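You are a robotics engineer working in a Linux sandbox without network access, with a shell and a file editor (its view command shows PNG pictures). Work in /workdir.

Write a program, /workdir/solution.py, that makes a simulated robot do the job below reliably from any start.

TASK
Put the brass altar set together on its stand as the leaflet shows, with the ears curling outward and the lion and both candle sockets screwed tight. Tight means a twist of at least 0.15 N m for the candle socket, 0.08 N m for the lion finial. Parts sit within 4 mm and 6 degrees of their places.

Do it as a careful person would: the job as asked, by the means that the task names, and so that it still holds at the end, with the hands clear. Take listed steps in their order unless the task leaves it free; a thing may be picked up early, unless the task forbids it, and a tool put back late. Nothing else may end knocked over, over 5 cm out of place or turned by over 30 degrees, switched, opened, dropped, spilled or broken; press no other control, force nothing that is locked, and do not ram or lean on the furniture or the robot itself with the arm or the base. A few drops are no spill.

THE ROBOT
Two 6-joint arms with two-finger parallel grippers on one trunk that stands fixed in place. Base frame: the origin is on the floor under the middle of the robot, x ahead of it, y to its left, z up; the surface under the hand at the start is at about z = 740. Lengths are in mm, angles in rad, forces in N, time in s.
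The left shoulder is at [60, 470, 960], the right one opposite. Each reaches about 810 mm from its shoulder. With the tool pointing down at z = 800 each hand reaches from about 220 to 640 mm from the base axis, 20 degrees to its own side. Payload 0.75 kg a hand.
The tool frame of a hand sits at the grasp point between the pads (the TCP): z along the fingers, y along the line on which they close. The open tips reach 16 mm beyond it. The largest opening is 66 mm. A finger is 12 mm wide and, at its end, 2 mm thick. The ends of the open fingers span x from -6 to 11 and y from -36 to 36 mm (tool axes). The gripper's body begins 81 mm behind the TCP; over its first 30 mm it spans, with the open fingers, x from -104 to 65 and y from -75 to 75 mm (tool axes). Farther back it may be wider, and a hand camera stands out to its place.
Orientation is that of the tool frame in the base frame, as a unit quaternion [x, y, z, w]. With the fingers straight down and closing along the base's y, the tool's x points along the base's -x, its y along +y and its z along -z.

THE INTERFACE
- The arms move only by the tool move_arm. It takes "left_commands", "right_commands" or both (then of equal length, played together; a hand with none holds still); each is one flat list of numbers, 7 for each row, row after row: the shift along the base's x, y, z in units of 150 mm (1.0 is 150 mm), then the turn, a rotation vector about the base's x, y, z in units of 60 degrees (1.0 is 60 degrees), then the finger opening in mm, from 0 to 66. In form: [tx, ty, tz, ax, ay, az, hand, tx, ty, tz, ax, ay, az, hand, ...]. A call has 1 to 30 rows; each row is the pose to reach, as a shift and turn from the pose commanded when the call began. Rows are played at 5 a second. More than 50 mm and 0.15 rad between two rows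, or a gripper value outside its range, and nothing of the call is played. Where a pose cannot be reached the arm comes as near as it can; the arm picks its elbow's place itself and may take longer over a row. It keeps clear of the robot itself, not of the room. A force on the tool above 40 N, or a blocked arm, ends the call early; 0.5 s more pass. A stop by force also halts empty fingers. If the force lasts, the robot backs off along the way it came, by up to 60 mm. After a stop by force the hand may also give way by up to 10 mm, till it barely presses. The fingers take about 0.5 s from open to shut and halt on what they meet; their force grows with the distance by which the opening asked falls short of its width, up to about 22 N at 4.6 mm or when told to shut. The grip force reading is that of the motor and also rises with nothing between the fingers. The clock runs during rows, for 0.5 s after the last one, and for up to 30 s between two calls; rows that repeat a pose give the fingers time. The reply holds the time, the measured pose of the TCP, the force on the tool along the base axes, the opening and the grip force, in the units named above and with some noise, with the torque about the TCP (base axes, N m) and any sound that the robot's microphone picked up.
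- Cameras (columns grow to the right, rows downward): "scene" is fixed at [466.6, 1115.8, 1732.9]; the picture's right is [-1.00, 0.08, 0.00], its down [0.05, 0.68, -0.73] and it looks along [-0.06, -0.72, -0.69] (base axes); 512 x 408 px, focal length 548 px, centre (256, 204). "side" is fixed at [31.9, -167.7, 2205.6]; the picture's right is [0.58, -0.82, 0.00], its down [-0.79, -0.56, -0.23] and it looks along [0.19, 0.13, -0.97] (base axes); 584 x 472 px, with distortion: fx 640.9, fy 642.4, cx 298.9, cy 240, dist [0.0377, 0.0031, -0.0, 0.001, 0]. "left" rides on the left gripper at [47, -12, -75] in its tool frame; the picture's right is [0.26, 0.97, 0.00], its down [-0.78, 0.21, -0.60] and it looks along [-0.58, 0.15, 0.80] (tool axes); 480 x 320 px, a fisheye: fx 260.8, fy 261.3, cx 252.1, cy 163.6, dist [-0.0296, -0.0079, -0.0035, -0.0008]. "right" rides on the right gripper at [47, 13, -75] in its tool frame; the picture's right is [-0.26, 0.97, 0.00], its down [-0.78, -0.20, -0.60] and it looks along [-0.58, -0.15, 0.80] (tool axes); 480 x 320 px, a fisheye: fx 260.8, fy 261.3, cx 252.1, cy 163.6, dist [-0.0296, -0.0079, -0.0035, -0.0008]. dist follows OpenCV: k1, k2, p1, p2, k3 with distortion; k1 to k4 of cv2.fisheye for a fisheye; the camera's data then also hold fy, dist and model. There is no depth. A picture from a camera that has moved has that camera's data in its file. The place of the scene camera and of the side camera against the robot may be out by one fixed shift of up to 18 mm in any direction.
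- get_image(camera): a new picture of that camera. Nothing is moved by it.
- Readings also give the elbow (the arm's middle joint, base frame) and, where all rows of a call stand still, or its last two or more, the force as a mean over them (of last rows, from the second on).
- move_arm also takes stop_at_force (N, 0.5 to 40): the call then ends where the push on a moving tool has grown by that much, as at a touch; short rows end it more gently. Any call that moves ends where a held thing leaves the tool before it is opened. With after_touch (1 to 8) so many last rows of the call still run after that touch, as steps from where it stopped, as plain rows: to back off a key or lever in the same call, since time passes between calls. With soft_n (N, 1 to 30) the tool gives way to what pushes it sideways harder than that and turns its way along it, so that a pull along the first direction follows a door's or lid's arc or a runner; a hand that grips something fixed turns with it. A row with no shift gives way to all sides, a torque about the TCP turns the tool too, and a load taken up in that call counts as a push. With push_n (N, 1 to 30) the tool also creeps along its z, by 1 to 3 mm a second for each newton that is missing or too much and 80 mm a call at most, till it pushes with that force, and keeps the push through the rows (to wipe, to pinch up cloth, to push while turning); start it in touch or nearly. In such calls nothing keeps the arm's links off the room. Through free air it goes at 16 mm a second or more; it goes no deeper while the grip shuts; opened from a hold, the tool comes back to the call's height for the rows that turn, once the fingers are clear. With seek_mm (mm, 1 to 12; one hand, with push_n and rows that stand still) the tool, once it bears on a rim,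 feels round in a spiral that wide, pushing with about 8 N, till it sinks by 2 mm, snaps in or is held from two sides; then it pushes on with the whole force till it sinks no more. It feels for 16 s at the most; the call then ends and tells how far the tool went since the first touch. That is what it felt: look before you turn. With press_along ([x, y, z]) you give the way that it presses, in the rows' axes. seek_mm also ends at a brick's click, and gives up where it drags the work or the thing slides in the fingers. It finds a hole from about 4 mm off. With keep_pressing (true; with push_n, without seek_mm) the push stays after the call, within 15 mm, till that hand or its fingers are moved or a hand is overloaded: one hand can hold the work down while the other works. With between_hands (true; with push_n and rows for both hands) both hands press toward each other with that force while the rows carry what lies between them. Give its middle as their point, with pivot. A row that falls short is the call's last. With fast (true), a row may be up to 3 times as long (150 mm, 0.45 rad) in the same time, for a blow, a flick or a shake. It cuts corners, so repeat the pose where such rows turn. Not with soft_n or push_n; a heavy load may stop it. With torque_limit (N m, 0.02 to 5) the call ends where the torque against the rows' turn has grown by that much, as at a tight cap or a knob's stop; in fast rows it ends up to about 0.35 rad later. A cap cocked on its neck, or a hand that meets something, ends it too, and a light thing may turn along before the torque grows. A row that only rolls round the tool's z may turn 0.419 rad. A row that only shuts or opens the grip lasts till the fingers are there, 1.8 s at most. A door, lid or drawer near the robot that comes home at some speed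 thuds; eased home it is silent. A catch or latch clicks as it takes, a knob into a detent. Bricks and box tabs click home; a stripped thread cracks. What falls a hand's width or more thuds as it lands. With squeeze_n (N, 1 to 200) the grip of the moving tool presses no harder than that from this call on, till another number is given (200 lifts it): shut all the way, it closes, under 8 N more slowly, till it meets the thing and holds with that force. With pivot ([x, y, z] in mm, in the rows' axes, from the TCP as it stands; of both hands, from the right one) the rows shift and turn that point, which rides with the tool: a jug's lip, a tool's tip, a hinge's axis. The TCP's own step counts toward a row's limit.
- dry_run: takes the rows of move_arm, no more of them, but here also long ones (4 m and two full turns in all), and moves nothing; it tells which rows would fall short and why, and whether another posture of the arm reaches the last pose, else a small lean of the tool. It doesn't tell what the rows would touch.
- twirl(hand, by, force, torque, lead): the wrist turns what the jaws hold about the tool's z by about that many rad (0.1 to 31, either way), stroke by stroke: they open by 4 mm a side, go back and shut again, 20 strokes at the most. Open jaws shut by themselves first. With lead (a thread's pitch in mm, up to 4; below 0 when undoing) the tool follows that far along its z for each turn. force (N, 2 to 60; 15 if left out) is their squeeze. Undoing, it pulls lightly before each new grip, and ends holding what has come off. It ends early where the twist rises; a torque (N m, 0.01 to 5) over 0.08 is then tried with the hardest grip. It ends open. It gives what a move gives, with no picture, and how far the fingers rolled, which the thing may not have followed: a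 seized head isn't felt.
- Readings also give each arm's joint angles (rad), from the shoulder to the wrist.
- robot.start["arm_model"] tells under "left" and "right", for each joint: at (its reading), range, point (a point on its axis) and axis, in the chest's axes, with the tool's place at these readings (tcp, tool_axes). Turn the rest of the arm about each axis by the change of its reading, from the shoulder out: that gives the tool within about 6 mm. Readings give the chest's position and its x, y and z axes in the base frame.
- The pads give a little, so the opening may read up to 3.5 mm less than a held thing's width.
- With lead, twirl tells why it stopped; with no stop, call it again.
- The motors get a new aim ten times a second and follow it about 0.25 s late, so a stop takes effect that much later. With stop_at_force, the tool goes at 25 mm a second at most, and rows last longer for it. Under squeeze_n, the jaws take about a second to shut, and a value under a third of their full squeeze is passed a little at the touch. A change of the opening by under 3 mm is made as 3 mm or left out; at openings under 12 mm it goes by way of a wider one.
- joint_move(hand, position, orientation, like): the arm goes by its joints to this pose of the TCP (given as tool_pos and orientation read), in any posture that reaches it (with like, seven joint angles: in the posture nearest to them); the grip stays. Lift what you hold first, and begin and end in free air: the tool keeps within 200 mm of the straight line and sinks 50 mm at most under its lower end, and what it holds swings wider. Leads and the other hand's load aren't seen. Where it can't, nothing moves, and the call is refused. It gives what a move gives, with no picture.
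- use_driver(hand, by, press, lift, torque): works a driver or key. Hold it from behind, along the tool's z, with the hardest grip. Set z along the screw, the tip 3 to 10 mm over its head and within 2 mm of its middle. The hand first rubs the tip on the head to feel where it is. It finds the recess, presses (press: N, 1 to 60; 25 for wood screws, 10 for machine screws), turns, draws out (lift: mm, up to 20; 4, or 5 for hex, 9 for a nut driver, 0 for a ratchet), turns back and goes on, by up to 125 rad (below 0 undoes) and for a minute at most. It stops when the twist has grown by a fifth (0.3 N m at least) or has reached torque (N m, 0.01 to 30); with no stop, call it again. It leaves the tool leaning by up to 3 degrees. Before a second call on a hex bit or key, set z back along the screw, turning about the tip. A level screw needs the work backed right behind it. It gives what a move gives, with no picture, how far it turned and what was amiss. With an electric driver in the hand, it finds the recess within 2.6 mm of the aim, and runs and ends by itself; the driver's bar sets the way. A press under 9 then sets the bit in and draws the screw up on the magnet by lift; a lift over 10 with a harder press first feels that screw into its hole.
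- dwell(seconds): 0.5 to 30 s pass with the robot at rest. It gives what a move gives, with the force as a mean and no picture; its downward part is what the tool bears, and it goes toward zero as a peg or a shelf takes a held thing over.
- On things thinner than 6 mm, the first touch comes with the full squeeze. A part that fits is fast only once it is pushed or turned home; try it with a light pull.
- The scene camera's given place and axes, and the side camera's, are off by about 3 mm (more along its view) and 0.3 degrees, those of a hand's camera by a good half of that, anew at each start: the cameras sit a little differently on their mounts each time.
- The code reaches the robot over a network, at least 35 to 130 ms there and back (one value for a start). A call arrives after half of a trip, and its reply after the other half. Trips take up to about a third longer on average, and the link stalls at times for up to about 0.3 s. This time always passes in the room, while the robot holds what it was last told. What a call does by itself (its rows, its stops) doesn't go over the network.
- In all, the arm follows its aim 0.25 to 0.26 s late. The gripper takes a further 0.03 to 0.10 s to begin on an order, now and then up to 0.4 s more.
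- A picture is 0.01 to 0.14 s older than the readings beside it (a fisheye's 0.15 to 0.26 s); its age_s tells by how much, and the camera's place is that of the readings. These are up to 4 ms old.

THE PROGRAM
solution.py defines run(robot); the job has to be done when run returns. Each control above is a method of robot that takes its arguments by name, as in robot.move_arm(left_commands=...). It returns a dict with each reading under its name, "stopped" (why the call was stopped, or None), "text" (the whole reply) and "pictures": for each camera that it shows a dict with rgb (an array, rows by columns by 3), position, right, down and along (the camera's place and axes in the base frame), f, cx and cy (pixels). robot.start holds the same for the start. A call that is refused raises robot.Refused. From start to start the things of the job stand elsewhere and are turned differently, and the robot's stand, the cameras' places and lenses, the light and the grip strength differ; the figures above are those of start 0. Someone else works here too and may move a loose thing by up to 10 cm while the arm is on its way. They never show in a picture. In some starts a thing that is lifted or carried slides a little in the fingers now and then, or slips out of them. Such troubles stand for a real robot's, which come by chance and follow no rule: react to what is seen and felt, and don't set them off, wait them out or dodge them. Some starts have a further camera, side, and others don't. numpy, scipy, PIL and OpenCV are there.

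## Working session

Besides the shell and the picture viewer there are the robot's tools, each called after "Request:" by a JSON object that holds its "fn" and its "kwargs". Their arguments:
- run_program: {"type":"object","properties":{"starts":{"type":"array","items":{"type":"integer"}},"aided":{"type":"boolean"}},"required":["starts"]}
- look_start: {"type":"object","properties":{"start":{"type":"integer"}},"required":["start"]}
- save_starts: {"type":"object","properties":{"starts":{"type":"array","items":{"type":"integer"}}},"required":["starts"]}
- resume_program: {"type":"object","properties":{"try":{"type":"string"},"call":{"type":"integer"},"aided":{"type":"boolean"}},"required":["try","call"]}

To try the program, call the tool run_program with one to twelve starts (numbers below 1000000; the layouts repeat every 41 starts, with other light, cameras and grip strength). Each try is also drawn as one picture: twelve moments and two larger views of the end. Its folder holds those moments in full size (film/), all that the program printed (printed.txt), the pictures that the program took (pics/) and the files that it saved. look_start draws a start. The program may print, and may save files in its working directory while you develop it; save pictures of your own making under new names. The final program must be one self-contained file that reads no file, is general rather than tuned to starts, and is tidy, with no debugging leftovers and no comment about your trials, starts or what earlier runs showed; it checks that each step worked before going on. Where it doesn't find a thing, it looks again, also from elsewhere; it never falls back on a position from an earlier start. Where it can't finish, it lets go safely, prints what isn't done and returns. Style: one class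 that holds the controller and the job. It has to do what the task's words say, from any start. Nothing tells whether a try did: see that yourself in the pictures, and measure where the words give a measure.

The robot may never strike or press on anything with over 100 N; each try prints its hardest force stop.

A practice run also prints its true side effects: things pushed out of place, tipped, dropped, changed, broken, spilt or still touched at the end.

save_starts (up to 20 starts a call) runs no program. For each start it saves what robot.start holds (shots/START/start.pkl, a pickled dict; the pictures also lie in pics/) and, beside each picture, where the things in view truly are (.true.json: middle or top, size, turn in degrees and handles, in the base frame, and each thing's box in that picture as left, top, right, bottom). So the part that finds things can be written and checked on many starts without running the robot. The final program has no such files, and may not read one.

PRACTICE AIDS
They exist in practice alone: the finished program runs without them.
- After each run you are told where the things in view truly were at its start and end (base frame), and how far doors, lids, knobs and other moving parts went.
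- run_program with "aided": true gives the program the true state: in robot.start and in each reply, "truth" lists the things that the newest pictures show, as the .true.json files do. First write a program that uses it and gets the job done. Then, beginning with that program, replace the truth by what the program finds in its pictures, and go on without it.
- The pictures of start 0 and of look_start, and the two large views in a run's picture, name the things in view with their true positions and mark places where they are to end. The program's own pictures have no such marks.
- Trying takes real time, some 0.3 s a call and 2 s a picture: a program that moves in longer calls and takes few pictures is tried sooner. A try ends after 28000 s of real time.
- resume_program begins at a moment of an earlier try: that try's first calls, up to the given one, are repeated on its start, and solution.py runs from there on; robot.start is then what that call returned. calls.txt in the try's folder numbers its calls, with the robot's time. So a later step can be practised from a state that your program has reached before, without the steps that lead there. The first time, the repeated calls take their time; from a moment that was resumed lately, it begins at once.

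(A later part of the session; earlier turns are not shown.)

```bash
cd /workdir; ls; wc -l src/*; cat src/f_plan.py
```

```text
build
build.py
dev
old
pics
runs
shots
snap
solution.py
src
start0
v
   244 src/a_geom.py
   162 src/b_see.py
   141 src/c_arm.py
   165 src/d_parts.py
   540 src/e_job.py
   344 src/f_plan.py
   565 src/g_work.py
  2161 total
    # ------------------------------------------------------------ planning

    def solids(self, without=()):
        """The solids of the things that stand about."""
        return self.ghosts + [entry for thing in self.things for entry in placed(thing.form.solids, thing.T)
                              if not (thing.lost or thing.holder or any(thing is other for other in without))]

    @contextlib.contextmanager
    def supposing(self, ghosts):
        """Plans as if these solids stood there already."""
        self.ghosts = list(ghosts)
        yield
        self.ghosts = []

    def fixed_solids(self, arm, parked=False):
        """The table, the robot's platform and the other arm, as it stands or at its rest."""
        other = self.other(arm)
        links = self.links(other, REST * MIRROR[other.hand] if parked else None)
        limbs = [(links[5] @ at(-20, 0, -105), np.array([88, 78, 122]), 30)]
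        limbs += [(links[link] @ at(z=150), np.array([55, 55, 195]), 55) for link in (1, 2)]
        return [solid(2000, 2000, 0, TABLE_Z)] + ROBOT_SOLIDS + limbs

    def free_space(self, T, balls, solids):
        """For each pose, how far balls that ride on it are from the solids and from things that aren't of the job."""
        cells = np.rint((carry(T, balls[:, :3]) - np.r_[GRID[0, 0], TABLE_Z + CELL]) / (2 * CELL)).astype(int)
        room = self.room[tuple(np.moveaxis(np.clip(cells, 0, np.array(self.room.shape) - 1), -1, 0))]
        return np.minimum(clearance(T, balls, solids), (room - balls[:, 3] - CELL).min(-1))

    def strain(self, arm, P, load=0.0, limit=LIFTING):
        """How awkward tool poses are for an arm's joints, and for its shoulder's motor under a load."""
        q = self.joints(arm, P)
        ends = (ramp(q - LOWER, *MARGINS[0]) + ramp(UPPER - q, *MARGINS[1])).sum(-1) + ramp(wrist_lead(q), 65, 100)
        if load > HEAVY:
            ends = ends + ramp(limit - weight_torques(q, load)[..., 1], 0, limit - LIFTING + 1.4)
        return 1.5 * ends + 2 * ramp(q[..., 4], 7 * DEG, 28 * DEG) + 0.15 * q[..., 3] ** 2 + 0.03 * q[..., 5] ** 2

    def crowding(self, arm, P, opening, thing, bases):
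        """How closely the arm passes other things at these tool poses; the fingers may be near the thing's bases."""
        fixed, others = self.fixed_solids(arm, True), self.solids([thing, *bases])
        below = [entry for base in bases for entry in placed(base.form.solids, base.T)]
        cost = 2 * ramp(self.free_space(P, GRIPPER_BALLS, fixed + others + below), 3, 25)
        rows = np.flatnonzero(np.isfinite(cost))
        P, fingers = P[rows], finger_balls(opening)
        links = self.links(arm, self.joints(arm, P))
        cost[rows] += (2 * ramp(self.free_space(P, fingers, others + fixed[1:]), 1.5, 14)
                       + 0.5 * ramp(clearance(P, fingers, below + fixed[:1]), 0, 5)
                       + sum(ramp(self.free_space(links[link], balls, fixed + others + below), 8, 35)
                             for link, balls in LINK_BALLS))
        return cost

    def grip_costs(self, arm, thing, places, holds, rise, bases=(), keep=24, limit=LIFTING):
        """The cost of each hold at each place, and of the way up from it, for each of the places' like turns."""
        P = places[:, None] @ np.array([hold.T for hold in holds])[:, None]
        stages = [(0, 0), (rise + 20, 0), (35, 35), (17, 17)] + [(h, 0) for h in np.arange(25, rise + 10, 30)]
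        cost = self.strain(arm, P, thing.form.kg, limit)
        for stage in stages[1:3]:
            rows = np.isfinite(cost)
            cost[rows] = np.maximum(cost[rows], self.strain(arm, raised(P[rows], *stage)))
        cost[cost > np.sort(cost, -1)[..., min(keep, cost.shape[-1]) - 1, None]] = np.inf
        widths, worst = np.array([hold.width for hold in holds])[:, None], np.zeros(cost.shape)
        for width, stage in itertools.product(np.unique(widths), stages):
            rows = np.isfinite(cost + worst) & (widths == width)
            if rows.any():
                worst[rows] = np.maximum(worst[rows], self.crowding(arm, raised(P[rows], *stage), opening_for(width),
                                                                    thing, bases))
        return cost + worst

    def goal(self, seat):
        if seat.base is None:
            return seat.T
        return (seat.base.thing.T if seat.base.thing else self.goal(seat.base)) @ seat.T

    def turns_at(self, seat, thing):
        """The ways in which a thing may be turned in a seat. The lion may face either ear."""
        count = 2 if thing.kind == "lion" and seat.base else thing.form.turns
        return at(yaw=np.arange(count) * 2 * np.pi / count)

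    def bases_of(self, seat):
        """The things under a seat."""
        bases = [] if seat.base is None else [seat.base.thing] + self.bases_of(seat.base)
        return bases + [s.thing for s in self.seats if seat.base is s.base and s.done and s.T[2, 3] < seat.T[2, 3]]

    def pick_costs(self, arm, thing):
        places = thing.T @ at(yaw=np.arange(thing.form.turns) * 2 * np.pi / thing.form.turns)
        bases, rise = (self.bases_of(thing.seat), thing.seat.rise) if thing.seat else ([], 15)
        bases = bases + [self.rack] * (not self.rack.lost and thing.kind in ("ear", "candle"))
        return self.grip_costs(arm, thing, places[None], thing.form.holds, rise, bases)[0], places

    def seat_costs(self, arm, thing, seat, holds):
        places = self.goal(seat) @ self.turns_at(seat, thing)
        return self.grip_costs(arm, thing, places[None], holds, seat.rise, self.bases_of(seat), limit=LOWERING)[0]

    @staticmethod
    def grip_on(thing):
        """The hold in which a thing truly is."""
        return Rec(T=inverse(thing.T), width=thing.holder.hold.width)

    def spare_places(self, thing, count):
        """Poses at which a thing could be set down on the table."""
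        form = thing.form
        cells = GRID[::2, ::2][self.bare > form.mesh.radius + 15]
        cells = cells[(cells[:, 0] > 240) & (length(cells - (400, 0)) < 520)]
        cells = cells[self.rng.permutation(len(cells))[:12 * count]]
        apart = clearance(at(*cells.T, TABLE_Z + 10), np.zeros((1, 4)), self.solids([thing]), 150.0)
        cells = cells[apart > form.footing + 22][:count]
        rests = np.array(form.rests[:3 if form.turns == 1 else 1])
        yaws = self.rng.uniform(0, 2 * np.pi, len(cells))
        return at(*cells.T, TABLE_Z, yaws) @ rests[self.rng.integers(len(rests), size=len(cells))]

    def relay_costs(self, thing, holds):
        """Places on the table, and what each hold costs each arm there."""
        places = self.spare_places(thing, 60 if thing.form.turns > 2 else 240)
        turned = places[:, None] @ at(yaw=np.arange(thing.form.turns) * 2 * np.pi / thing.form.turns)
        costs = [self.grip_costs(arm, thing, turned, holds, 15, keep=2).min(2) for arm in self.arms]
        return places, np.stack(costs, 1)

    def swap_costs(self, thing, holds):
        """Poses in the air, and for each pair of a left and a right hold the best pose to change hands and its cost."""
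        count = 1500
        poses = pose(self.rng.uniform((280, -200, 860), (560, 250, 1060), (count, 3)),
                     Rotation.from_quat(self.rng.normal(size=(count, 4))).as_rotvec())
        tools, solids = np.array([hold.T for hold in holds]), self.solids([thing])
        costs = []
        for arm in self.arms:
            P = poses @ tools[:, None]
            cost = self.strain(arm, P)
            cost[cost > 1.5] = np.inf
            rows = np.isfinite(cost)
            cost[rows] += self.strain(arm, raised(P[rows], 0, 45)) + ramp(self.free_space(
                P[rows], np.r_[GRIPPER_BALLS[::2], finger_balls(30)[::4]], solids + self.fixed_solids(arm)[:-3]), 35, 40)
            costs.append(cost + 0.004 * (poses[:, 2, 3] - 860))
        balls = [np.r_[GRIPPER_BALLS + [0, 0, 0, 10], finger_balls(opening_for(hold.width)), finger_balls(hold.width)]
                 for hold in holds]
        spots = [carry(hold.T, b[:, :3]) for hold, b in zip(holds, balls)]
        total, best = np.full((2, len(holds), len(holds)), np.inf)
        for h, k in itertools.product(range(len(holds)), repeat=2):
            both = costs[0][h] + costs[1][k]
            if tools[h, :3, 2] @ tools[k, :3, 2] < 0.2 and both.min() < 3:
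                apart = (cdist(spots[h], spots[k]) - balls[h][:, 3:] - balls[k][:, 3]).min()
                total[h, k], best[h, k] = both.min() + ramp(apart, 3, 10), both.argmin()
        return poses[np.where(np.isfinite(total), best, 0).astype(int)], total

    def pinches(self, thing, count=2500):
        """The best of many level pinches across a lying thing. It may turn in them, so they only serve to drag it."""
        points = carry(thing.T, thing.form.mesh.V[::3])
        ahead, pitch = self.rng.uniform(-16, 16, count), self.rng.uniform(-50, 50, count) * DEG
        spots = at(*points.mean(0) + 2 * UP, self.rng.uniform(0, 2 * np.pi, count)) @ at(ahead)
        local = carry(inverse(spots), points)
        across = np.ma.array(local[..., 1], mask=abs(local[..., 0]) > 7)
        low, high = across.min(1).filled(0), across.max(1).filled(0)
        P = spots @ at(y=(low + high) / 2) @ pose(turn=np.outer(pitch, (0, 1, 0))) @ DOWN @ at(-2.5, 0, -12)
        own = np.where(abs(high - low - 31) < 24, 0.5 + abs(ahead) / 16, np.inf)
        holds = []
        for arm in self.arms:
            cost = own + self.strain(arm, P)
            rows = np.argsort(cost)[:300]
            cost = cost[rows] + self.crowding(arm, P[rows], 62, thing, [])
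            holds += [Rec(T=inverse(thing.T) @ P[k], width=round(high[k] - low[k]), cost=own[k])
                      for k in rows[np.argsort(cost)[:min(8, np.isfinite(cost).sum())]]]
        return holds

    def slide_leg(self, thing, ends, ghosts):
        """The best way to drag a thing straight along the table, to where it can be lifted."""
        form, count, lies = thing.form, 400, lean_of(thing.T) > 0.1
        moves = at(*self.rng.uniform(-260, 260, (2, count)), 0, self.rng.normal(0, 40 if lies else 15, count) * DEG)
        places = about(pose(thing.T[:3, 3]), moves) @ thing.T
        ways = np.array([between(thing.T, place, np.linspace(0, 1, 16)) for place in places])
        cells = np.rint((ways[:, -1, :2, 3] - GRID[0, 0]) / (2 * CELL)).astype(int)
        space = self.free_space(ways[:, 1:], form.balls, self.solids([thing]) + ROBOT_SOLIDS).min(1)
        keep = (space > 5) & (self.bare[tuple(np.clip(cells, 0, np.array(self.bare.shape) - 1).T)] > 45)
        ways, turns = ways[keep], at(yaw=np.arange(form.turns) * 2 * np.pi / form.turns)
        holds, legs = self.pinches(thing) if lies else form.drags, [Rec(cost=np.inf)]
        if not (holds and len(ways)):
            return legs[0]
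        with self.supposing(ghosts):
            onward = np.min([self.grip_costs(arm, thing, ways[:, -1, None] @ turns, form.holds, 15).min(2) + end
                             for arm, end in zip(self.arms, ends)], (0, 2))
        onward += (RELAY_COST + ramp(space[keep], 5, 20) + 0.005 * length(moves[keep, :3, 3])
                   + abs(yaw_of(moves[keep])) * (0.5 if lies else 2))
        for arm, turn in itertools.product(self.arms, turns[:1] if lies else turns):
            costs = self.grip_costs(arm, thing, ways[:, ::5] @ turn, holds, -10, limit=DRAGGING).max(2)
            costs += onward[:, None] + [hold.cost + self.shun(thing, arm, hold) for hold in holds]
            for p, h in np.argwhere(costs <= costs.min(initial=1e3))[:1]:
                legs.append(Rec(cost=costs[p, h], arm=arm, hold=holds[h], slide=(turn, ways[p, -1])))
        return min(legs, key=lambda leg: leg.cost)

    def shun(self, thing, arm, hold):
        """The cost of a grip for the times that it has failed."""
        return 0.7 * sum(entry[0] is thing and entry[1] is arm and entry[2] is hold for entry in self.shunned)

    def plan(self, thing, seat, relay=True, ghosts=()):
        """The cheapest way for a thing to its seat: straight, or with changes of grip on the table or in the air.
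        Gives the cost and the first leg: its arm and hold, and the seat, or the pose and hold to change hands in.
        Without a seat, the thing is to go to a place on the table where it can be taken in spite of the ghosts."""
        holds = list(thing.form.holds)
        own = np.array([hold.cost for hold in holds])
        if thing.holder:
            holds.append(self.grip_on(thing))
            own, picks = np.r_[own, np.inf], np.full((2, len(holds)), np.inf)
            picks[HANDS.index(thing.holder.hand), -1] = 0
        else:
            picks = np.array([self.pick_costs(arm, thing)[0].min(1) + own for arm in self.arms])
        picks += [[self.shun(thing, arm, hold) for hold in holds] for arm in self.arms]
        ends = np.array([self.seat_costs(arm, thing, seat, holds).min(1) if seat else np.full(len(holds), np.inf)
                         for arm in self.arms])
        if thing.holder:
            ends[:, -1] += 2.2 * thing.holder.misses
        a, h = np.unravel_index(np.argmin(picks + ends), picks.shape)
        legs = [Rec(cost=picks[a, h] + ends[a, h], arm=self.arms[a], hold=holds[h], seat=seat)]
        if relay and legs[0].cost > RELAY_COST + 1.5:
            with self.supposing(ghosts):
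                places, there = self.relay_costs(thing, holds)
            poses, swaps = self.swap_costs(thing, holds)
            swaps = np.array([swaps, swaps.T]) + (RELAY_COST if seat and thing.form.kg < HEAVY else np.inf)
            way = RELAY_COST + 0.002 * length(places[:, :3, 3] - self.where(thing)[:3, 3])
            onward = ends if seat else np.zeros(ends.shape)
            for _ in range(3):
                by_table = there + (way + (there + own + onward).min((1, 2)))[:, None, None]
                by_air = swaps + (own + onward[::-1])[:, None]
                onward = np.minimum(onward, np.minimum(by_table.min(0, initial=np.inf), by_air.min(2)))
            if len(places):
                p, a, h = np.unravel_index(np.argmin(by_table + picks), by_table.shape)
                legs.append(Rec(cost=by_table[p, a, h] + picks[a, h], arm=self.arms[a], hold=holds[h],
                                seat=spot_at(places[p])))
            a, h, k = np.unravel_index(np.argmin(by_air + picks[..., None]), by_air.shape)
            legs.append(Rec(cost=by_air[a, h, k] + picks[a, h], arm=self.arms[a], hold=holds[h],
                            swap=(poses[(h, k)[::1 - 2 * a]], holds[k])))
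            if not (thing.holder or thing.seat) and (thing.form.kg > HEAVY or lean_of(thing.T) > 1) and picks.min() > 2:
                legs.append(self.slide_leg(thing, own + onward, ghosts))
        return min(legs, key=lambda leg: leg.cost)

    def best_stroke(self, seat):
        """The arm, the hold and the falling yaws, 5 degrees apart, of the best stroke for screwing a part."""
        thing, options = seat.thing, []
        yaws = -np.arange(144) * 5 * DEG
        places = pose(thing.T[:3, 3]) @ at(yaw=yaws)
        for arm in self.arms:
            costs = self.grip_costs(arm, thing, places[None, :72], thing.form.thread.holds, -10, self.bases_of(seat), 72)
            for hold, cost in zip(thing.form.thread.holds, np.tile(costs[0], 2)):
                smooth = np.r_[False, abs(np.diff(self.joints(arm, places @ hold.T), axis=0)).max(1) < 16 * DEG]
                for limit in (1.5, 2.5, 4.0):
                    first = 0
                    for k in range(144):
                        if cost[k] > limit or not smooth[k]:
                            first = k + 1
                        elif k - first >= 8:
                            options.append((30 / (k - first) + 0.35 * limit + 2 * hold.cost, arm, hold, yaws[first:k + 1]))
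        if not options:
            raise RuntimeError(f"no hand can turn the {thing.kind}")
        return min(options, key=lambda option: option[0])[1:]

    def level_ways(self, arm, q):
        """Stops on some ways to these joint angles along which the tool only turns about the upright."""
        start, end = self.tool(arm), self.tool(arm, q)
        yaw, shares, ways = yaw_of(end @ inverse(start)), np.linspace(0, 1, 10), []
        for turn, a, b in itertools.product((yaw, yaw - 2 * np.pi * np.sign(yaw)), *[(0, 25, 50, 90, 140)] * 2):
            spots = np.linspace(start[:3, 3] + a * UP, end[:3, 3] + b * UP, len(shares))
            ways.append(self.joints(arm, pose(spots) @ at(yaw=turn * shares) @ pose(-start[:3, 3]) @ start))
        return ways

    def route(self, arm, q, opening):
        """The shortest of some ways to these joint angles that keeps clear of everything, and its room to spare.
        An empty hand keeps high; a load stays low, and a heavy one, which would swing in the pads, upright."""
        heavy = arm.held and arm.held.form.kg > HEAVY
        balls = np.r_[GRIPPER_BALLS, finger_balls(arm.gap if arm.held else max(opening, arm.gap))]
        if arm.held:
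            balls = np.r_[balls, np.c_[carry(arm.held.T, arm.held.form.balls[:, :3]), arm.held.form.balls[:, 3]]]
        solids, lift = self.solids() + self.fixed_solids(arm), np.array([0, -1, 0.15, 0, 0.85, 0]) * DEG
        ways = [[arm.q + a * lift, q + b * lift] for a, b in itertools.product((0, 3, 6, 10, 15, 22, 30), repeat=2)]
        ways += [[end + self.rng.uniform(0, 35) * lift + self.rng.normal(0, size, 6) * [4, 6, 12, 10, 15, 15] * DEG
                  for end in (arm.q, q)] for size in np.linspace(0.3, 2, 120)]
        ways += self.level_ways(arm, q) if heavy else []
        ways = [np.array([arm.q, *np.clip(way, *ROOMY), q]) for way in ways]
        best = (-np.inf, None)
        for stops in sorted(ways, key=lambda way: length(np.diff(way, axis=0) * [3, 3, 2, 1, 1, 0.5]).sum()):
            count = np.ceil(length(np.diff(stops, axis=0) * [3, 3, 2, 1, 1, 0.6]) / (6 * DEG)).astype(int) + 1
            way = np.concatenate([np.linspace(*ends, n) for *ends, n in zip(stops, stops[1:], count)])
            links = self.links(arm, way)
            space = np.min([self.free_space(links[link], b, solids) for link, b in LINK_BALLS + [(5, balls)]]
                           + [wrist_lead(way) - 45], 0)
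            height = (carry(links[5], balls[:, :3])[..., 2] - balls[:, 3]).min(1) - TABLE_Z
            first, last = (length(links[5][:, :3, 3] - links[5][end, :3, 3]) for end in (0, -1))
            spare = space + 3 - np.minimum(np.minimum(space[0] + 0.15 * first, space[-1] + 0.15 * last), 28)
            if heavy:
                lean = np.arccos(np.clip((links[5] @ arm.held.T)[:, 2, 2], -1, 1))
                spare = np.minimum(spare, 0.5 * (16 - (lean - max(lean[0], lean[-1])) / DEG))
            elif not arm.held:
                wanted = np.minimum(np.minimum(height[0] + 0.6 * first, height[-1] + 0.6 * last), 190)
                spare = np.minimum(spare, 0.05 * (height - wanted + 30))
            best = max(best, (spare.min() + 3 * min(space.min() - min(space[0], space[-1], 3), 0), stops[1:]),
                       key=lambda entry: entry[0])
            if best[0] >= 0:
                break
        return best

    def travel(self, arm, q, opening=None):
        opening = arm.opening if opening is None else opening
        spare, stops = self.route(arm, q, opening)
        if spare < -3: self.say("travel spare", round(spare, 1))  # dev
        if spare < -20:
            raise RuntimeError(f"the {arm.hand} arm has no free way")
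        if self.swing(arm, stops, 24.0 if arm.held else 36.0, opening=opening):
            raise RuntimeError(f"the {arm.hand} arm was stopped on its way")

    def other(self, arm):
        return self.arms[arm is self.arms[0]]

    def park(self, arm):
        if not arm.held and abs(arm.q - REST * MIRROR[arm.hand]).max() > 6 * DEG:
            self.travel(arm, REST * MIRROR[arm.hand])

    def viewpoint(self, arm, points, shunned=(), steep=0.0, nearest=140.0):
        """Joint angles, with a free way there, at which an arm's camera shows some points well: from across the
        shunned lines of sight, and with a sight that falls by about so much. None if there are none."""
        count, middle = 8000, np.mean(points, 0)
        sight = unit(self.rng.normal(size=(count, 3)))
        sight[:, 2] = -abs(sight[:, 2])
        far = self.rng.uniform(nearest, nearest + 300, count)
        right = unit(cross(sight, self.rng.normal(size=(count, 3))))
        eye = pose(middle - far[:, None] * sight)
        eye[:, :3, :3] = np.stack([right, cross(sight, right), sight], -1)
        P = eye @ pose(turn=(-14 * DEG, 0, 0)) @ inverse(arm.mount)
        q = self.joints(arm, P)
        cost = 0.5 * self.strain(arm, P) + far / 80 + 4 * (sight[:, 2] + steep) ** 2
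        cost[((q < ROOMY[0]) | (q > ROOMY[1])).any(1)] = np.inf
        cost += sum(3 * (sight @ line) ** 2 for line in shunned)
        order = np.argsort(cost)[:500]
        order = order[np.isfinite(cost[order])]
        P, eye, cost = P[order], eye[order, :3, 3], cost[order]
        solids, q = self.solids() + self.fixed_solids(arm), self.joints(arm, P)
        links, other = self.links(arm, q), self.other(arm)
        for link, balls in LINK_BALLS + [(5, np.r_[GRIPPER_BALLS, finger_balls(66)])]:
            cost += ramp(self.free_space(links[link], balls, solids), 25, 40)
        balls = np.r_[GRIPPER_BALLS, finger_balls(other.gap)]
        spots = carry(self.tool(other), balls[:, :3])
        for point in points:
            rays = unit(eye - point)
            reach = np.clip((spots - point) @ rays.T, 0, 500)
            miss = length((spots - point)[:, None] - reach[..., None] * rays) - balls[:, 3:]
            marks = pose(point + rays[:, None] * np.arange(16, 220, 6)[:, None])
            hidden = (miss.min(0) < 1) | (clearance(marks, np.zeros((1, 4)), self.solids(), 5.0).min(1) < 0)
            cost += 6.0 * hidden / len(points)
        return next((q[k] for k in np.argsort(cost)[:6] if np.isfinite(cost[k]) and self.route(arm, q[k], 66)[0] > -8),
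                    None)
```

```bash
cd /workdir; cat src/a_geom.py src/c_arm.py
```

```text
"""Puts the brass altar set together on its stand.

The hand cameras find the parts by their outlines. Every picture also goes into one Kalman filter that holds the
parts' poses and the errors of both arms, so that a held part can be brought to its seat within a millimetre.
Lengths are in mm and angles in rad. A twist is three turns followed by three shifts.
"""
import contextlib
import itertools
from types import SimpleNamespace as Rec

import cv2
import numpy as np
from scipy import ndimage
from scipy.linalg import block_diag
from scipy.spatial.distance import cdist
from scipy.spatial.transform import Rotation

DEG = np.pi / 180
UP = np.array([0.0, 0.0, 1.0])
TABLE_Z = 740.0
HANDS = ("left", "right")


# ---------------------------------------------------------------- poses and cameras

def length(v):
    return np.linalg.norm(v, axis=-1)


def unit(v):
    return v / (length(v)[..., None] + 1e-12)


def cross(a, b):
    return np.stack([a[..., 1] * b[..., 2] - a[..., 2] * b[..., 1], a[..., 2] * b[..., 0] - a[..., 0] * b[..., 2],
                     a[..., 0] * b[..., 1] - a[..., 1] * b[..., 0]], -1)


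def pose(shift=(0, 0, 0), turn=(0, 0, 0)):
    """4 x 4 poses from shifts and rotation vectors."""
    shift, turn = np.broadcast_arrays(np.asarray(shift, float), np.asarray(turn, float))
    T = np.zeros(shift.shape[:-1] + (4, 4))
    T[..., :3, :3] = Rotation.from_rotvec(np.array(turn).reshape(-1, 3)).as_matrix().reshape(shift.shape + (3,))
    T[..., :3, 3], T[..., 3, 3] = shift, 1
    return T


def at(x=0.0, y=0.0, z=0.0, yaw=0.0):
    x, y, z, yaw = np.broadcast_arrays(x, y, z, yaw)
    return pose(np.stack([x, y, z], -1), yaw[..., None] * UP)


def nudge(twist):
    return pose(twist[..., 3:], twist[..., :3])


def twist_of(T):
    turn = Rotation.from_matrix(T[..., :3, :3].reshape(-1, 3, 3)).as_rotvec()
    return np.concatenate([turn.reshape(T.shape[:-2] + (3,)), T[..., :3, 3]], -1)


def inverse(T):
    out = np.zeros(T.shape)
    out[..., :3, :3] = np.swapaxes(T[..., :3, :3], -1, -2)
    out[..., :3, 3] = -(out[..., :3, :3] @ T[..., :3, 3:])[..., 0]
    out[..., 3, 3] = 1
    return out


def carry(T, points):
    """Points moved by a pose, or the same points moved by each of many poses."""
    shift = T[:3, 3] if T.ndim == 2 else T[..., None, :3, 3]
    return np.asarray(points, float) @ np.swapaxes(T[..., :3, :3], -1, -2) + shift


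def about(frame, move):
    """A move that is given in a frame, as a move in the frame's parent."""
    return frame @ move @ inverse(frame)


def between(A, B, share):
    """Poses on the straight way from A to B."""
    turn = twist_of(B @ inverse(A))[:3]
    share = np.asarray(share, float)[..., None]
    return pose(A[:3, 3] + share * (B[:3, 3] - A[:3, 3]), share * turn) @ pose(-A[:3, 3]) @ A


def adjoint(T):
    """Takes a twist from the frame T to its parent frame."""
    A = np.zeros((6, 6))
    A[:3, :3] = A[3:, 3:] = T[:3, :3]
    A[3:, :3] = cross(T[:3, 3], T[:3, :3].T).T
    return A


def righted(T):
    """The pose after the smallest turn that sets its z upright."""
    axis = cross(T[:3, 2], UP)
    return about(pose(T[:3, 3]), pose(turn=unit(axis) * lean_of(T))) @ T


def lean_of(T):
    return np.arccos(np.clip(T[..., 2, 2], -1, 1))


def yaw_of(T):
    return np.arctan2(T[..., 1, 0], T[..., 0, 0])


def wrap(angle, period=2 * np.pi):
    return (angle + period / 2) % period - period / 2


def ramp(value, least, easy):
    """A cost that grows from 0 where a value is easy to 4 at its least, and is endless below that."""
    square = np.maximum((easy - value) / (easy - least), 0) ** 2
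    return np.where(square > 1, np.inf, square + 3 * (square * square) ** 2)


def raised(T, height, back=0.0):
    """Poses moved up, and back along their own z."""
    return at(z=height) @ T @ at(z=-back)


def spread(turn, shift):
    """The sizes of a twist's six parts, from one or three turns in degrees and one or three shifts."""
    return np.r_[np.broadcast_to(turn, 3) * DEG, np.broadcast_to(shift, 3)]


def project(cam, X):
    """Fisheye pixels of points in the camera's frame."""
    r = np.hypot(X[..., 0], X[..., 1]) + 1e-9
    t = np.minimum(np.arctan2(r, X[..., 2]), 1.45)
    s, k = t * t, cam.dist
    gain = t * (1 + s * (k[0] + s * (k[1] + s * (k[2] + s * k[3])))) / r
    return X[..., :2] * gain[..., None] * cam.f + cam.c


# ---------------------------------------------------------------- meshes

OTHER, BRASS, WOOD, RED, PINE, DARK, TEAL, STEEL = range(8)


def loft(rings, stuff, place=np.eye(4), capped=True):
    """A surface through rings of points that run anticlockwise about the way from the first to the last."""
    rings = np.array(rings, float)
    if capped:
        rings = np.concatenate([0 * rings[:1] + rings[0].mean(0), rings, 0 * rings[:1] + rings[-1].mean(0)])
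    return carry(place, rings), np.broadcast_to(stuff, len(rings) - 1)


def circle(r, z, n=36):
    a = np.arange(n) * 2 * np.pi / n
    return np.c_[r * np.cos(a), r * np.sin(a), np.full(n, z)]


def oblong(a, b, z, corner=None):
    signs = [(1, 1), (-1, 1), (-1, -1), (1, -1)]
    if corner is None:
        return [(sx * a, sy * b, z) for sx, sy in signs]
    return [(sx * (a - corner) + corner * np.cos(t), sy * (b - corner) + corner * np.sin(t), z)
            for i, (sx, sy) in enumerate(signs) for t in (i + np.linspace(0, 1, 6)) * np.pi / 2]


def turned(profile, stuff=BRASS, n=36, place=np.eye(4), capped=True):
    return loft([circle(r, z, n) for r, z in profile], stuff, place, capped)


def boxy(rings, stuff=BRASS, place=np.eye(4), capped=True):
    return loft([oblong(*ring) for ring in rings], stuff, place, capped)


def blob(centre, radii, lean=0.0):
    place = pose(centre, (0, lean * DEG, 0)) @ np.diag([*radii, 1])
    return turned([(np.sin(t), -np.cos(t)) for t in np.linspace(0, np.pi, 11)], n=16, place=place, capped=False)


def mesh(pieces):
    """Faces and edges of some lofts."""
    points, quads, edges, stuff = [], [], [], []
    for rings, bands in pieces:
        k, n = rings.shape[:2]
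        v = sum(map(len, points)) + np.arange(k * n).reshape(k, n)
        f = sum(map(len, quads)) + np.arange((k - 1) * n).reshape(k - 1, n)
        w = np.roll(v, -1, 1)
        points.append(rings.reshape(-1, 3))
        quads.append(np.stack([v[:-1], w[:-1], w[1:], v[1:]], -1).reshape(-1, 4))
        edges.append(np.stack([v[1:-1], w[1:-1], f[:-1], f[1:]], -1).reshape(-1, 4))
        edges.append(np.stack([v[:-1], v[1:], np.roll(f, 1, 1), f], -1).reshape(-1, 4))
        stuff.append(np.repeat(bands, n))
    V, Q, E = np.concatenate(points), np.concatenate(quads), np.concatenate(edges)
    N = unit(cross(V[Q[:, 2]] - V[Q[:, 0]], V[Q[:, 3]] - V[Q[:, 1]]))
    E = E[length(V[E[:, 0]] - V[E[:, 1]]) > 1e-6]
    middle = (V.min(0) + V.max(0)) / 2
    return Rec(V=V, Q=Q, E=E, N=N, offset=(N * V[Q].mean(1)).sum(1), stuff=np.concatenate(stuff),
               crease=(N[E[:, 2]] * N[E[:, 3]]).sum(1) < 0.6, middle=middle, radius=length(V - middle).max())


def first_hit(bodies, dirs):
    """Distance and stuff of what rays from the camera meet first. Bodies are (mesh, pose in the camera's frame)."""
    depth, stuff = np.full(len(dirs), np.inf), np.zeros(len(dirs), int)
    for m, T in bodies:
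        middle = carry(T, m.middle)
        gap = middle @ middle - m.radius ** 2
        near = np.flatnonzero(dirs @ middle > np.sqrt(gap)) if gap > 0 else np.arange(len(dirs))
        if not len(near):
            continue
        eye = inverse(T)[:3, 3]
        height = m.offset - m.N @ eye
        front = np.flatnonzero(height < 0)
        corners = (m.V - eye)[m.Q[front]]
        walls = unit(cross(np.roll(corners, -1, 1), corners)).astype(np.float32)
        local = (dirs[near] @ T[:3, :3]).astype(np.float32)
        inside = local @ walls[:, 0].T >= -1e-7
        inside &= local @ walls[:, 2].T >= -1e-7
        ray, face = np.nonzero(inside)
        keep = ((local[ray] * walls[face, 1]).sum(1) >= -1e-7) & ((local[ray] * walls[face, 3]).sum(1) >= -1e-7)
        ray, face = near[ray[keep]], front[face[keep]]
        t = height[face] / np.minimum((dirs[ray] @ T[:3, :3] * m.N[face]).sum(1), -1e-6)
        np.minimum.at(depth, ray, t)
        won = t <= depth[ray]
        stuff[ray[won]] = m.stuff[face[won]]
    return depth, stuff


def edge_points(m, T, step):
    """Points, about step radians apart, on the outline and creases of a mesh at the pose T in the camera's frame."""
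    eye = inverse(T)[:3, 3]
    front = m.N @ eye > m.offset
    one, two = front[m.E[:, 2]], front[m.E[:, 3]]
    E = m.E[(one != two) | (m.crease & one)]
    a, along = m.V[E[:, 0]], m.V[E[:, 1]] - m.V[E[:, 0]]
    sight = a + along / 2 - eye
    span = length(cross(along, unit(sight))) / np.maximum(length(sight), 30) + 1e-9
    ends = np.cumsum(span)
    marks = np.arange(step / 2, span.sum(), step)
    i = np.minimum(np.searchsorted(ends, marks), len(ends) - 1)
    share = 1 - (ends[i] - marks) / span[i]
    E, x = E[i], a[i] + share[:, None] * along[i]
    inner = np.where(front[E[:, 2]], E[:, 2], E[:, 3])
    outer = E[:, 2] + E[:, 3] - inner
    normal = unit(cross(along[i], x - eye))
    normal *= np.sign((normal * (x - m.V[m.Q[inner]].mean(1))).sum(1) + 1e-12)[:, None]
    return Rec(x=x, normal=normal, outline=~front[outer], inner=m.stuff[inner], outer=m.stuff[outer])
from a_geom import *


# ---------------------------------------------------------------- the arms

SHOULDER = {"left": at(60, 470, 960), "right": at(60, -470, 960)}
SENSE = {"left": np.array([-1, 1, 1, -1, 1, -1]), "right": np.ones(6)}  # makes both arms' joints turn alike
JOINTS = [0, 1, 3, 4, 5, 6]  # the readings that belong to a joint
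LINKS = np.array([(0, 0, 0), (0, 0, 0), (59.55, 0, 300), (0, 0, 200), (0, 0, 100), (0, 0, 199.7)])
AXES = [2, 1, 1, 2, 1, 2]
LOWER = np.array([-3.054, -1.815, 0.2, -3.054, -1.832, -3.054])
UPPER = np.array([3.054, 1.221, 3.106, 3.054, 2.199, 3.054])
ROOMY = np.array([(-160, -90, 34, -160, 12, -165), (160, 66, 160, 160, 116, 165)]) * DEG  # for the ways between
MARGINS = np.array([[(5, 5, 12, 5, 5, 5), (20, 20, 36, 25, 20, 25)],  # the least and the easy way to each range's ends
                    [(5, 0.8, 20, 5, 3, 5), (20, 7, 35, 25, 15, 25)]]) * DEG
MASSES = [(1, 0.79, (21, 0, 227)), (2, 0.32, (0, 0, 106)), (3, 0.41, (0, 0, 51)), (4, 0.12, (-11, 0, 47)),
          (5, 0.59, (-23, 0, -91))]  # link, kg, centre
SAG = np.array([0, 0.165, 0.17, 0.55, 0.39, 0.1]) * DEG  # how far a joint gives for each N m
LIFTING, LOWERING, DRAGGING = 11.8, 13.6, 15.0  # N m of weight with which the shoulder's motor can do each
DOWN = pose(turn=(0, np.pi, 0))

# Balls (x, y, z, radius) round the gripper, a finger with its pad at y = 0, and the links.
GRIPPER_BALLS = np.array(
    [(x, y, -97, 21) for x in (-14, 10) for y in range(-56, 57, 28)]
    + [(x, y, z, 19) for x in (-88, -64, -42) for y in (-9, 9) for z in (-98, -120)]
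    + [(x, y, -82, 17) for x in (36, 50) for y in (-14, 14)]
    + [(0, 0, z, 40) for z in (-135, -165, -200)], float)
FINGER_BALLS = np.array(
    [(x, 1.2, 14.5, 1.7) for x in (0, 4, 8)] + [(x, 3, 7, 3.2) for x in (-2, 8)] + [(x, 5, -2, 4.5) for x in (-4, 9)]
    + [(x, 8.5, -14, 6.5) for x in (-6, 9)] + [(x, 13, -30, 9) for x in (-9, 10)]
    + [(x, 16, -49, 12) for x in (-11, 4, 19)] + [(x, 18, -68, 12) for x in (-5, 7)], float)
LINK_BALLS = [(1, np.array([(0, 0, 150, 45), (0, 0, 220, 45), (20, 0, 290, 50)], float)),
              (2, np.array([(0, 0, z, 36) for z in range(0, 300, 40)], float))]

# Joint angles of the right arm; the left arm's are their mirror image.
SURVEY = np.array([(-30, 10, 100, 40, 115, -15), (-5, -5, 110, 20, 85, -10), (-5, 20, 70, 5, 115, -65),
                   (10, 25, 65, 0, 100, -65), (5, -25, 125, -10, 70, -60), (50, -35, 130, -40, 75, -55),
                   (60, 25, 70, 5, 85, 45), (45, 20, 80, 30, 70, 55), (45, -10, 115, 15, 70, 35)]) * DEG
REST = np.array([-10, -48, 118, 0, 100, 0]) * DEG
MIRROR = {"left": np.array([-1, 1, 1, -1, 1, -1]), "right": np.ones(6)}


def frames(base, q):
    """The six links' poses for joint angles (or rows of them); the last is the tool's."""
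    out, T = [], base
    for offset, axis, angle in zip(LINKS, AXES, np.moveaxis(np.asarray(q, float), -1, 0)):
        step = np.zeros(angle.shape + (4, 4))
        i, j = (axis + 1) % 3, (axis + 2) % 3
        step[..., i, i] = step[..., j, j] = np.cos(angle)
        step[..., j, i], step[..., i, j] = np.sin(angle), -np.sin(angle)
        step[..., axis, axis], step[..., :3, 3], step[..., 3, 3] = 1, offset, 1
        T = T @ step
        out.append(T)
    return out


def joints_for(T, flip):
    """Joint angles for tool poses in the shoulder's frame, with the wrist bent one way (1) or the other (-1)."""
    wrist = T[..., :3, 3] - LINKS[5, 2] * T[..., :3, 2]
    upper, fore, crook = length(LINKS[2]), LINKS[3, 2] + LINKS[4, 2], np.arctan2(LINKS[2, 0], LINKS[2, 2])
    cosine = (length(wrist) ** 2 - upper ** 2 - fore ** 2) / (2 * upper * fore)
    bend = np.arccos(np.clip(cosine, -1, 1))
    waist = np.arctan2(wrist[..., 1], wrist[..., 0])
    shoulder = (np.arctan2(length(wrist[..., :2]), wrist[..., 2]) - crook
                - np.arctan2(fore * np.sin(bend), upper + fore * np.cos(bend)))
    slope = shoulder + bend + crook
    x = np.stack([np.cos(waist) * np.cos(slope), np.sin(waist) * np.cos(slope), -np.sin(slope)], -1)
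    y = np.stack([-np.sin(waist), np.cos(waist), 0 * waist], -1)
    M = np.stack([x, y, cross(x, y)], -2) @ T[..., :3, :3]
    return np.stack([waist, shoulder, bend + crook, np.arctan2(flip * M[..., 1, 2], flip * M[..., 0, 2]),
                     flip * np.arccos(np.clip(M[..., 2, 2], -1, 1)),
                     np.arctan2(flip * M[..., 2, 1], -flip * M[..., 2, 0])], -1)


def wrist_lead(q):
    """How far the wrist is in front of the shoulder's upright axis."""
    return 300 * (np.sin(q[..., 1]) + np.sin(q[..., 1] + q[..., 2])) + LINKS[2, 0] * np.cos(q[..., 1])


def joint_twists(links):
    """The twist in the base frame that each joint gives, as columns."""
    axes = np.array([T[:3, axis] for T, axis in zip(links, AXES)])
    return np.c_[axes, cross(np.array([T[:3, 3] for T in links]), axes)].T


def weight_torques(q, load):
    """The torques (N m) of the arm's weight and of a load (kg) at the tool."""
    links = frames(np.eye(4), q)
    torques = np.zeros(np.shape(q))
    for link, kg, centre in MASSES + [(5, load, (0, 0, 0))]:
        spot = links[link][..., :3, :3] @ centre + links[link][..., :3, 3]
        for j in range(link + 1):
            moment = cross(spot - links[j][..., :3, 3], -9.81e-3 * kg * UP)
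            torques[..., j] += (moment * links[j][..., :3, AXES[j]]).sum(-1)
    return torques


def friction_band(torques):
    """How far each joint trails its aim when it slides."""
    return (np.array([0.25, 0.18, 0.28, 0.16, 0.14, 0.26]) + [0, 0.08, 0.06, 0, 0.05, 0] * abs(torques)) * DEG


def finger_balls(gap):
    one = FINGER_BALLS + [0, gap / 2, 0, 0]
    return np.r_[one, one * [1, -1, 1, 1]]


def solid(a, b, z0, z1, corner=0.0, x=0.0, y=0.0):
    """An upright box with rounded corners: its pose, half sizes and corner radius."""
    return at(x, y, (z0 + z1) / 2), np.array([a, b, (z1 - z0) / 2]), corner


def drum(r, z0, z1, x=0.0, y=0.0):
    return solid(r, r, z0, z1, r, x, y)


def placed(solids, T):
    return [(T @ place, half, corner) for place, half, corner in solids]


ROBOT_SOLIDS = [solid(200, 604, 798, 834, x=-16), solid(110, 150, 834, 1600, x=-130),
                drum(62, 834, 1010, 60, 470), drum(62, 834, 1010, 60, -470)]


def clearance(T, balls, solids, cap=40.0):
    """For each pose, the least distance (up to cap) between balls that ride on it and the solids."""
    shape, T = T.shape[:-2], T.reshape(-1, 4, 4)
    least = np.full(len(T), cap)
    middle = (balls[:, :3].min(0) + balls[:, :3].max(0)) / 2
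    radius = (length(balls[:, :3] - middle) + balls[:, 3]).max()
    centres = T[:, :3, :3] @ middle + T[:, :3, 3]
    for place, half, corner in solids:
        back = inverse(place)
        near = np.flatnonzero(length(np.maximum(abs(carry(back, centres)) - half, 0)) < radius + least)
        if len(near):
            x, y, z = np.moveaxis(abs((back @ T[near])[:, :3] @ np.c_[balls[:, :3], np.ones(len(balls))].T), 1, 0)
            x, y, z = x - (half[0] - corner), y - (half[1] - corner), z - half[2]
            flat = np.hypot(np.maximum(x, 0), np.maximum(y, 0)) + np.minimum(np.maximum(x, y), 0) - corner
            far = np.hypot(np.maximum(flat, 0), np.maximum(z, 0)) + np.minimum(np.maximum(flat, z), 0)
            least[near] = np.minimum(least[near], (far - balls[:, 3]).min(1))
    return least.reshape(shape)
```

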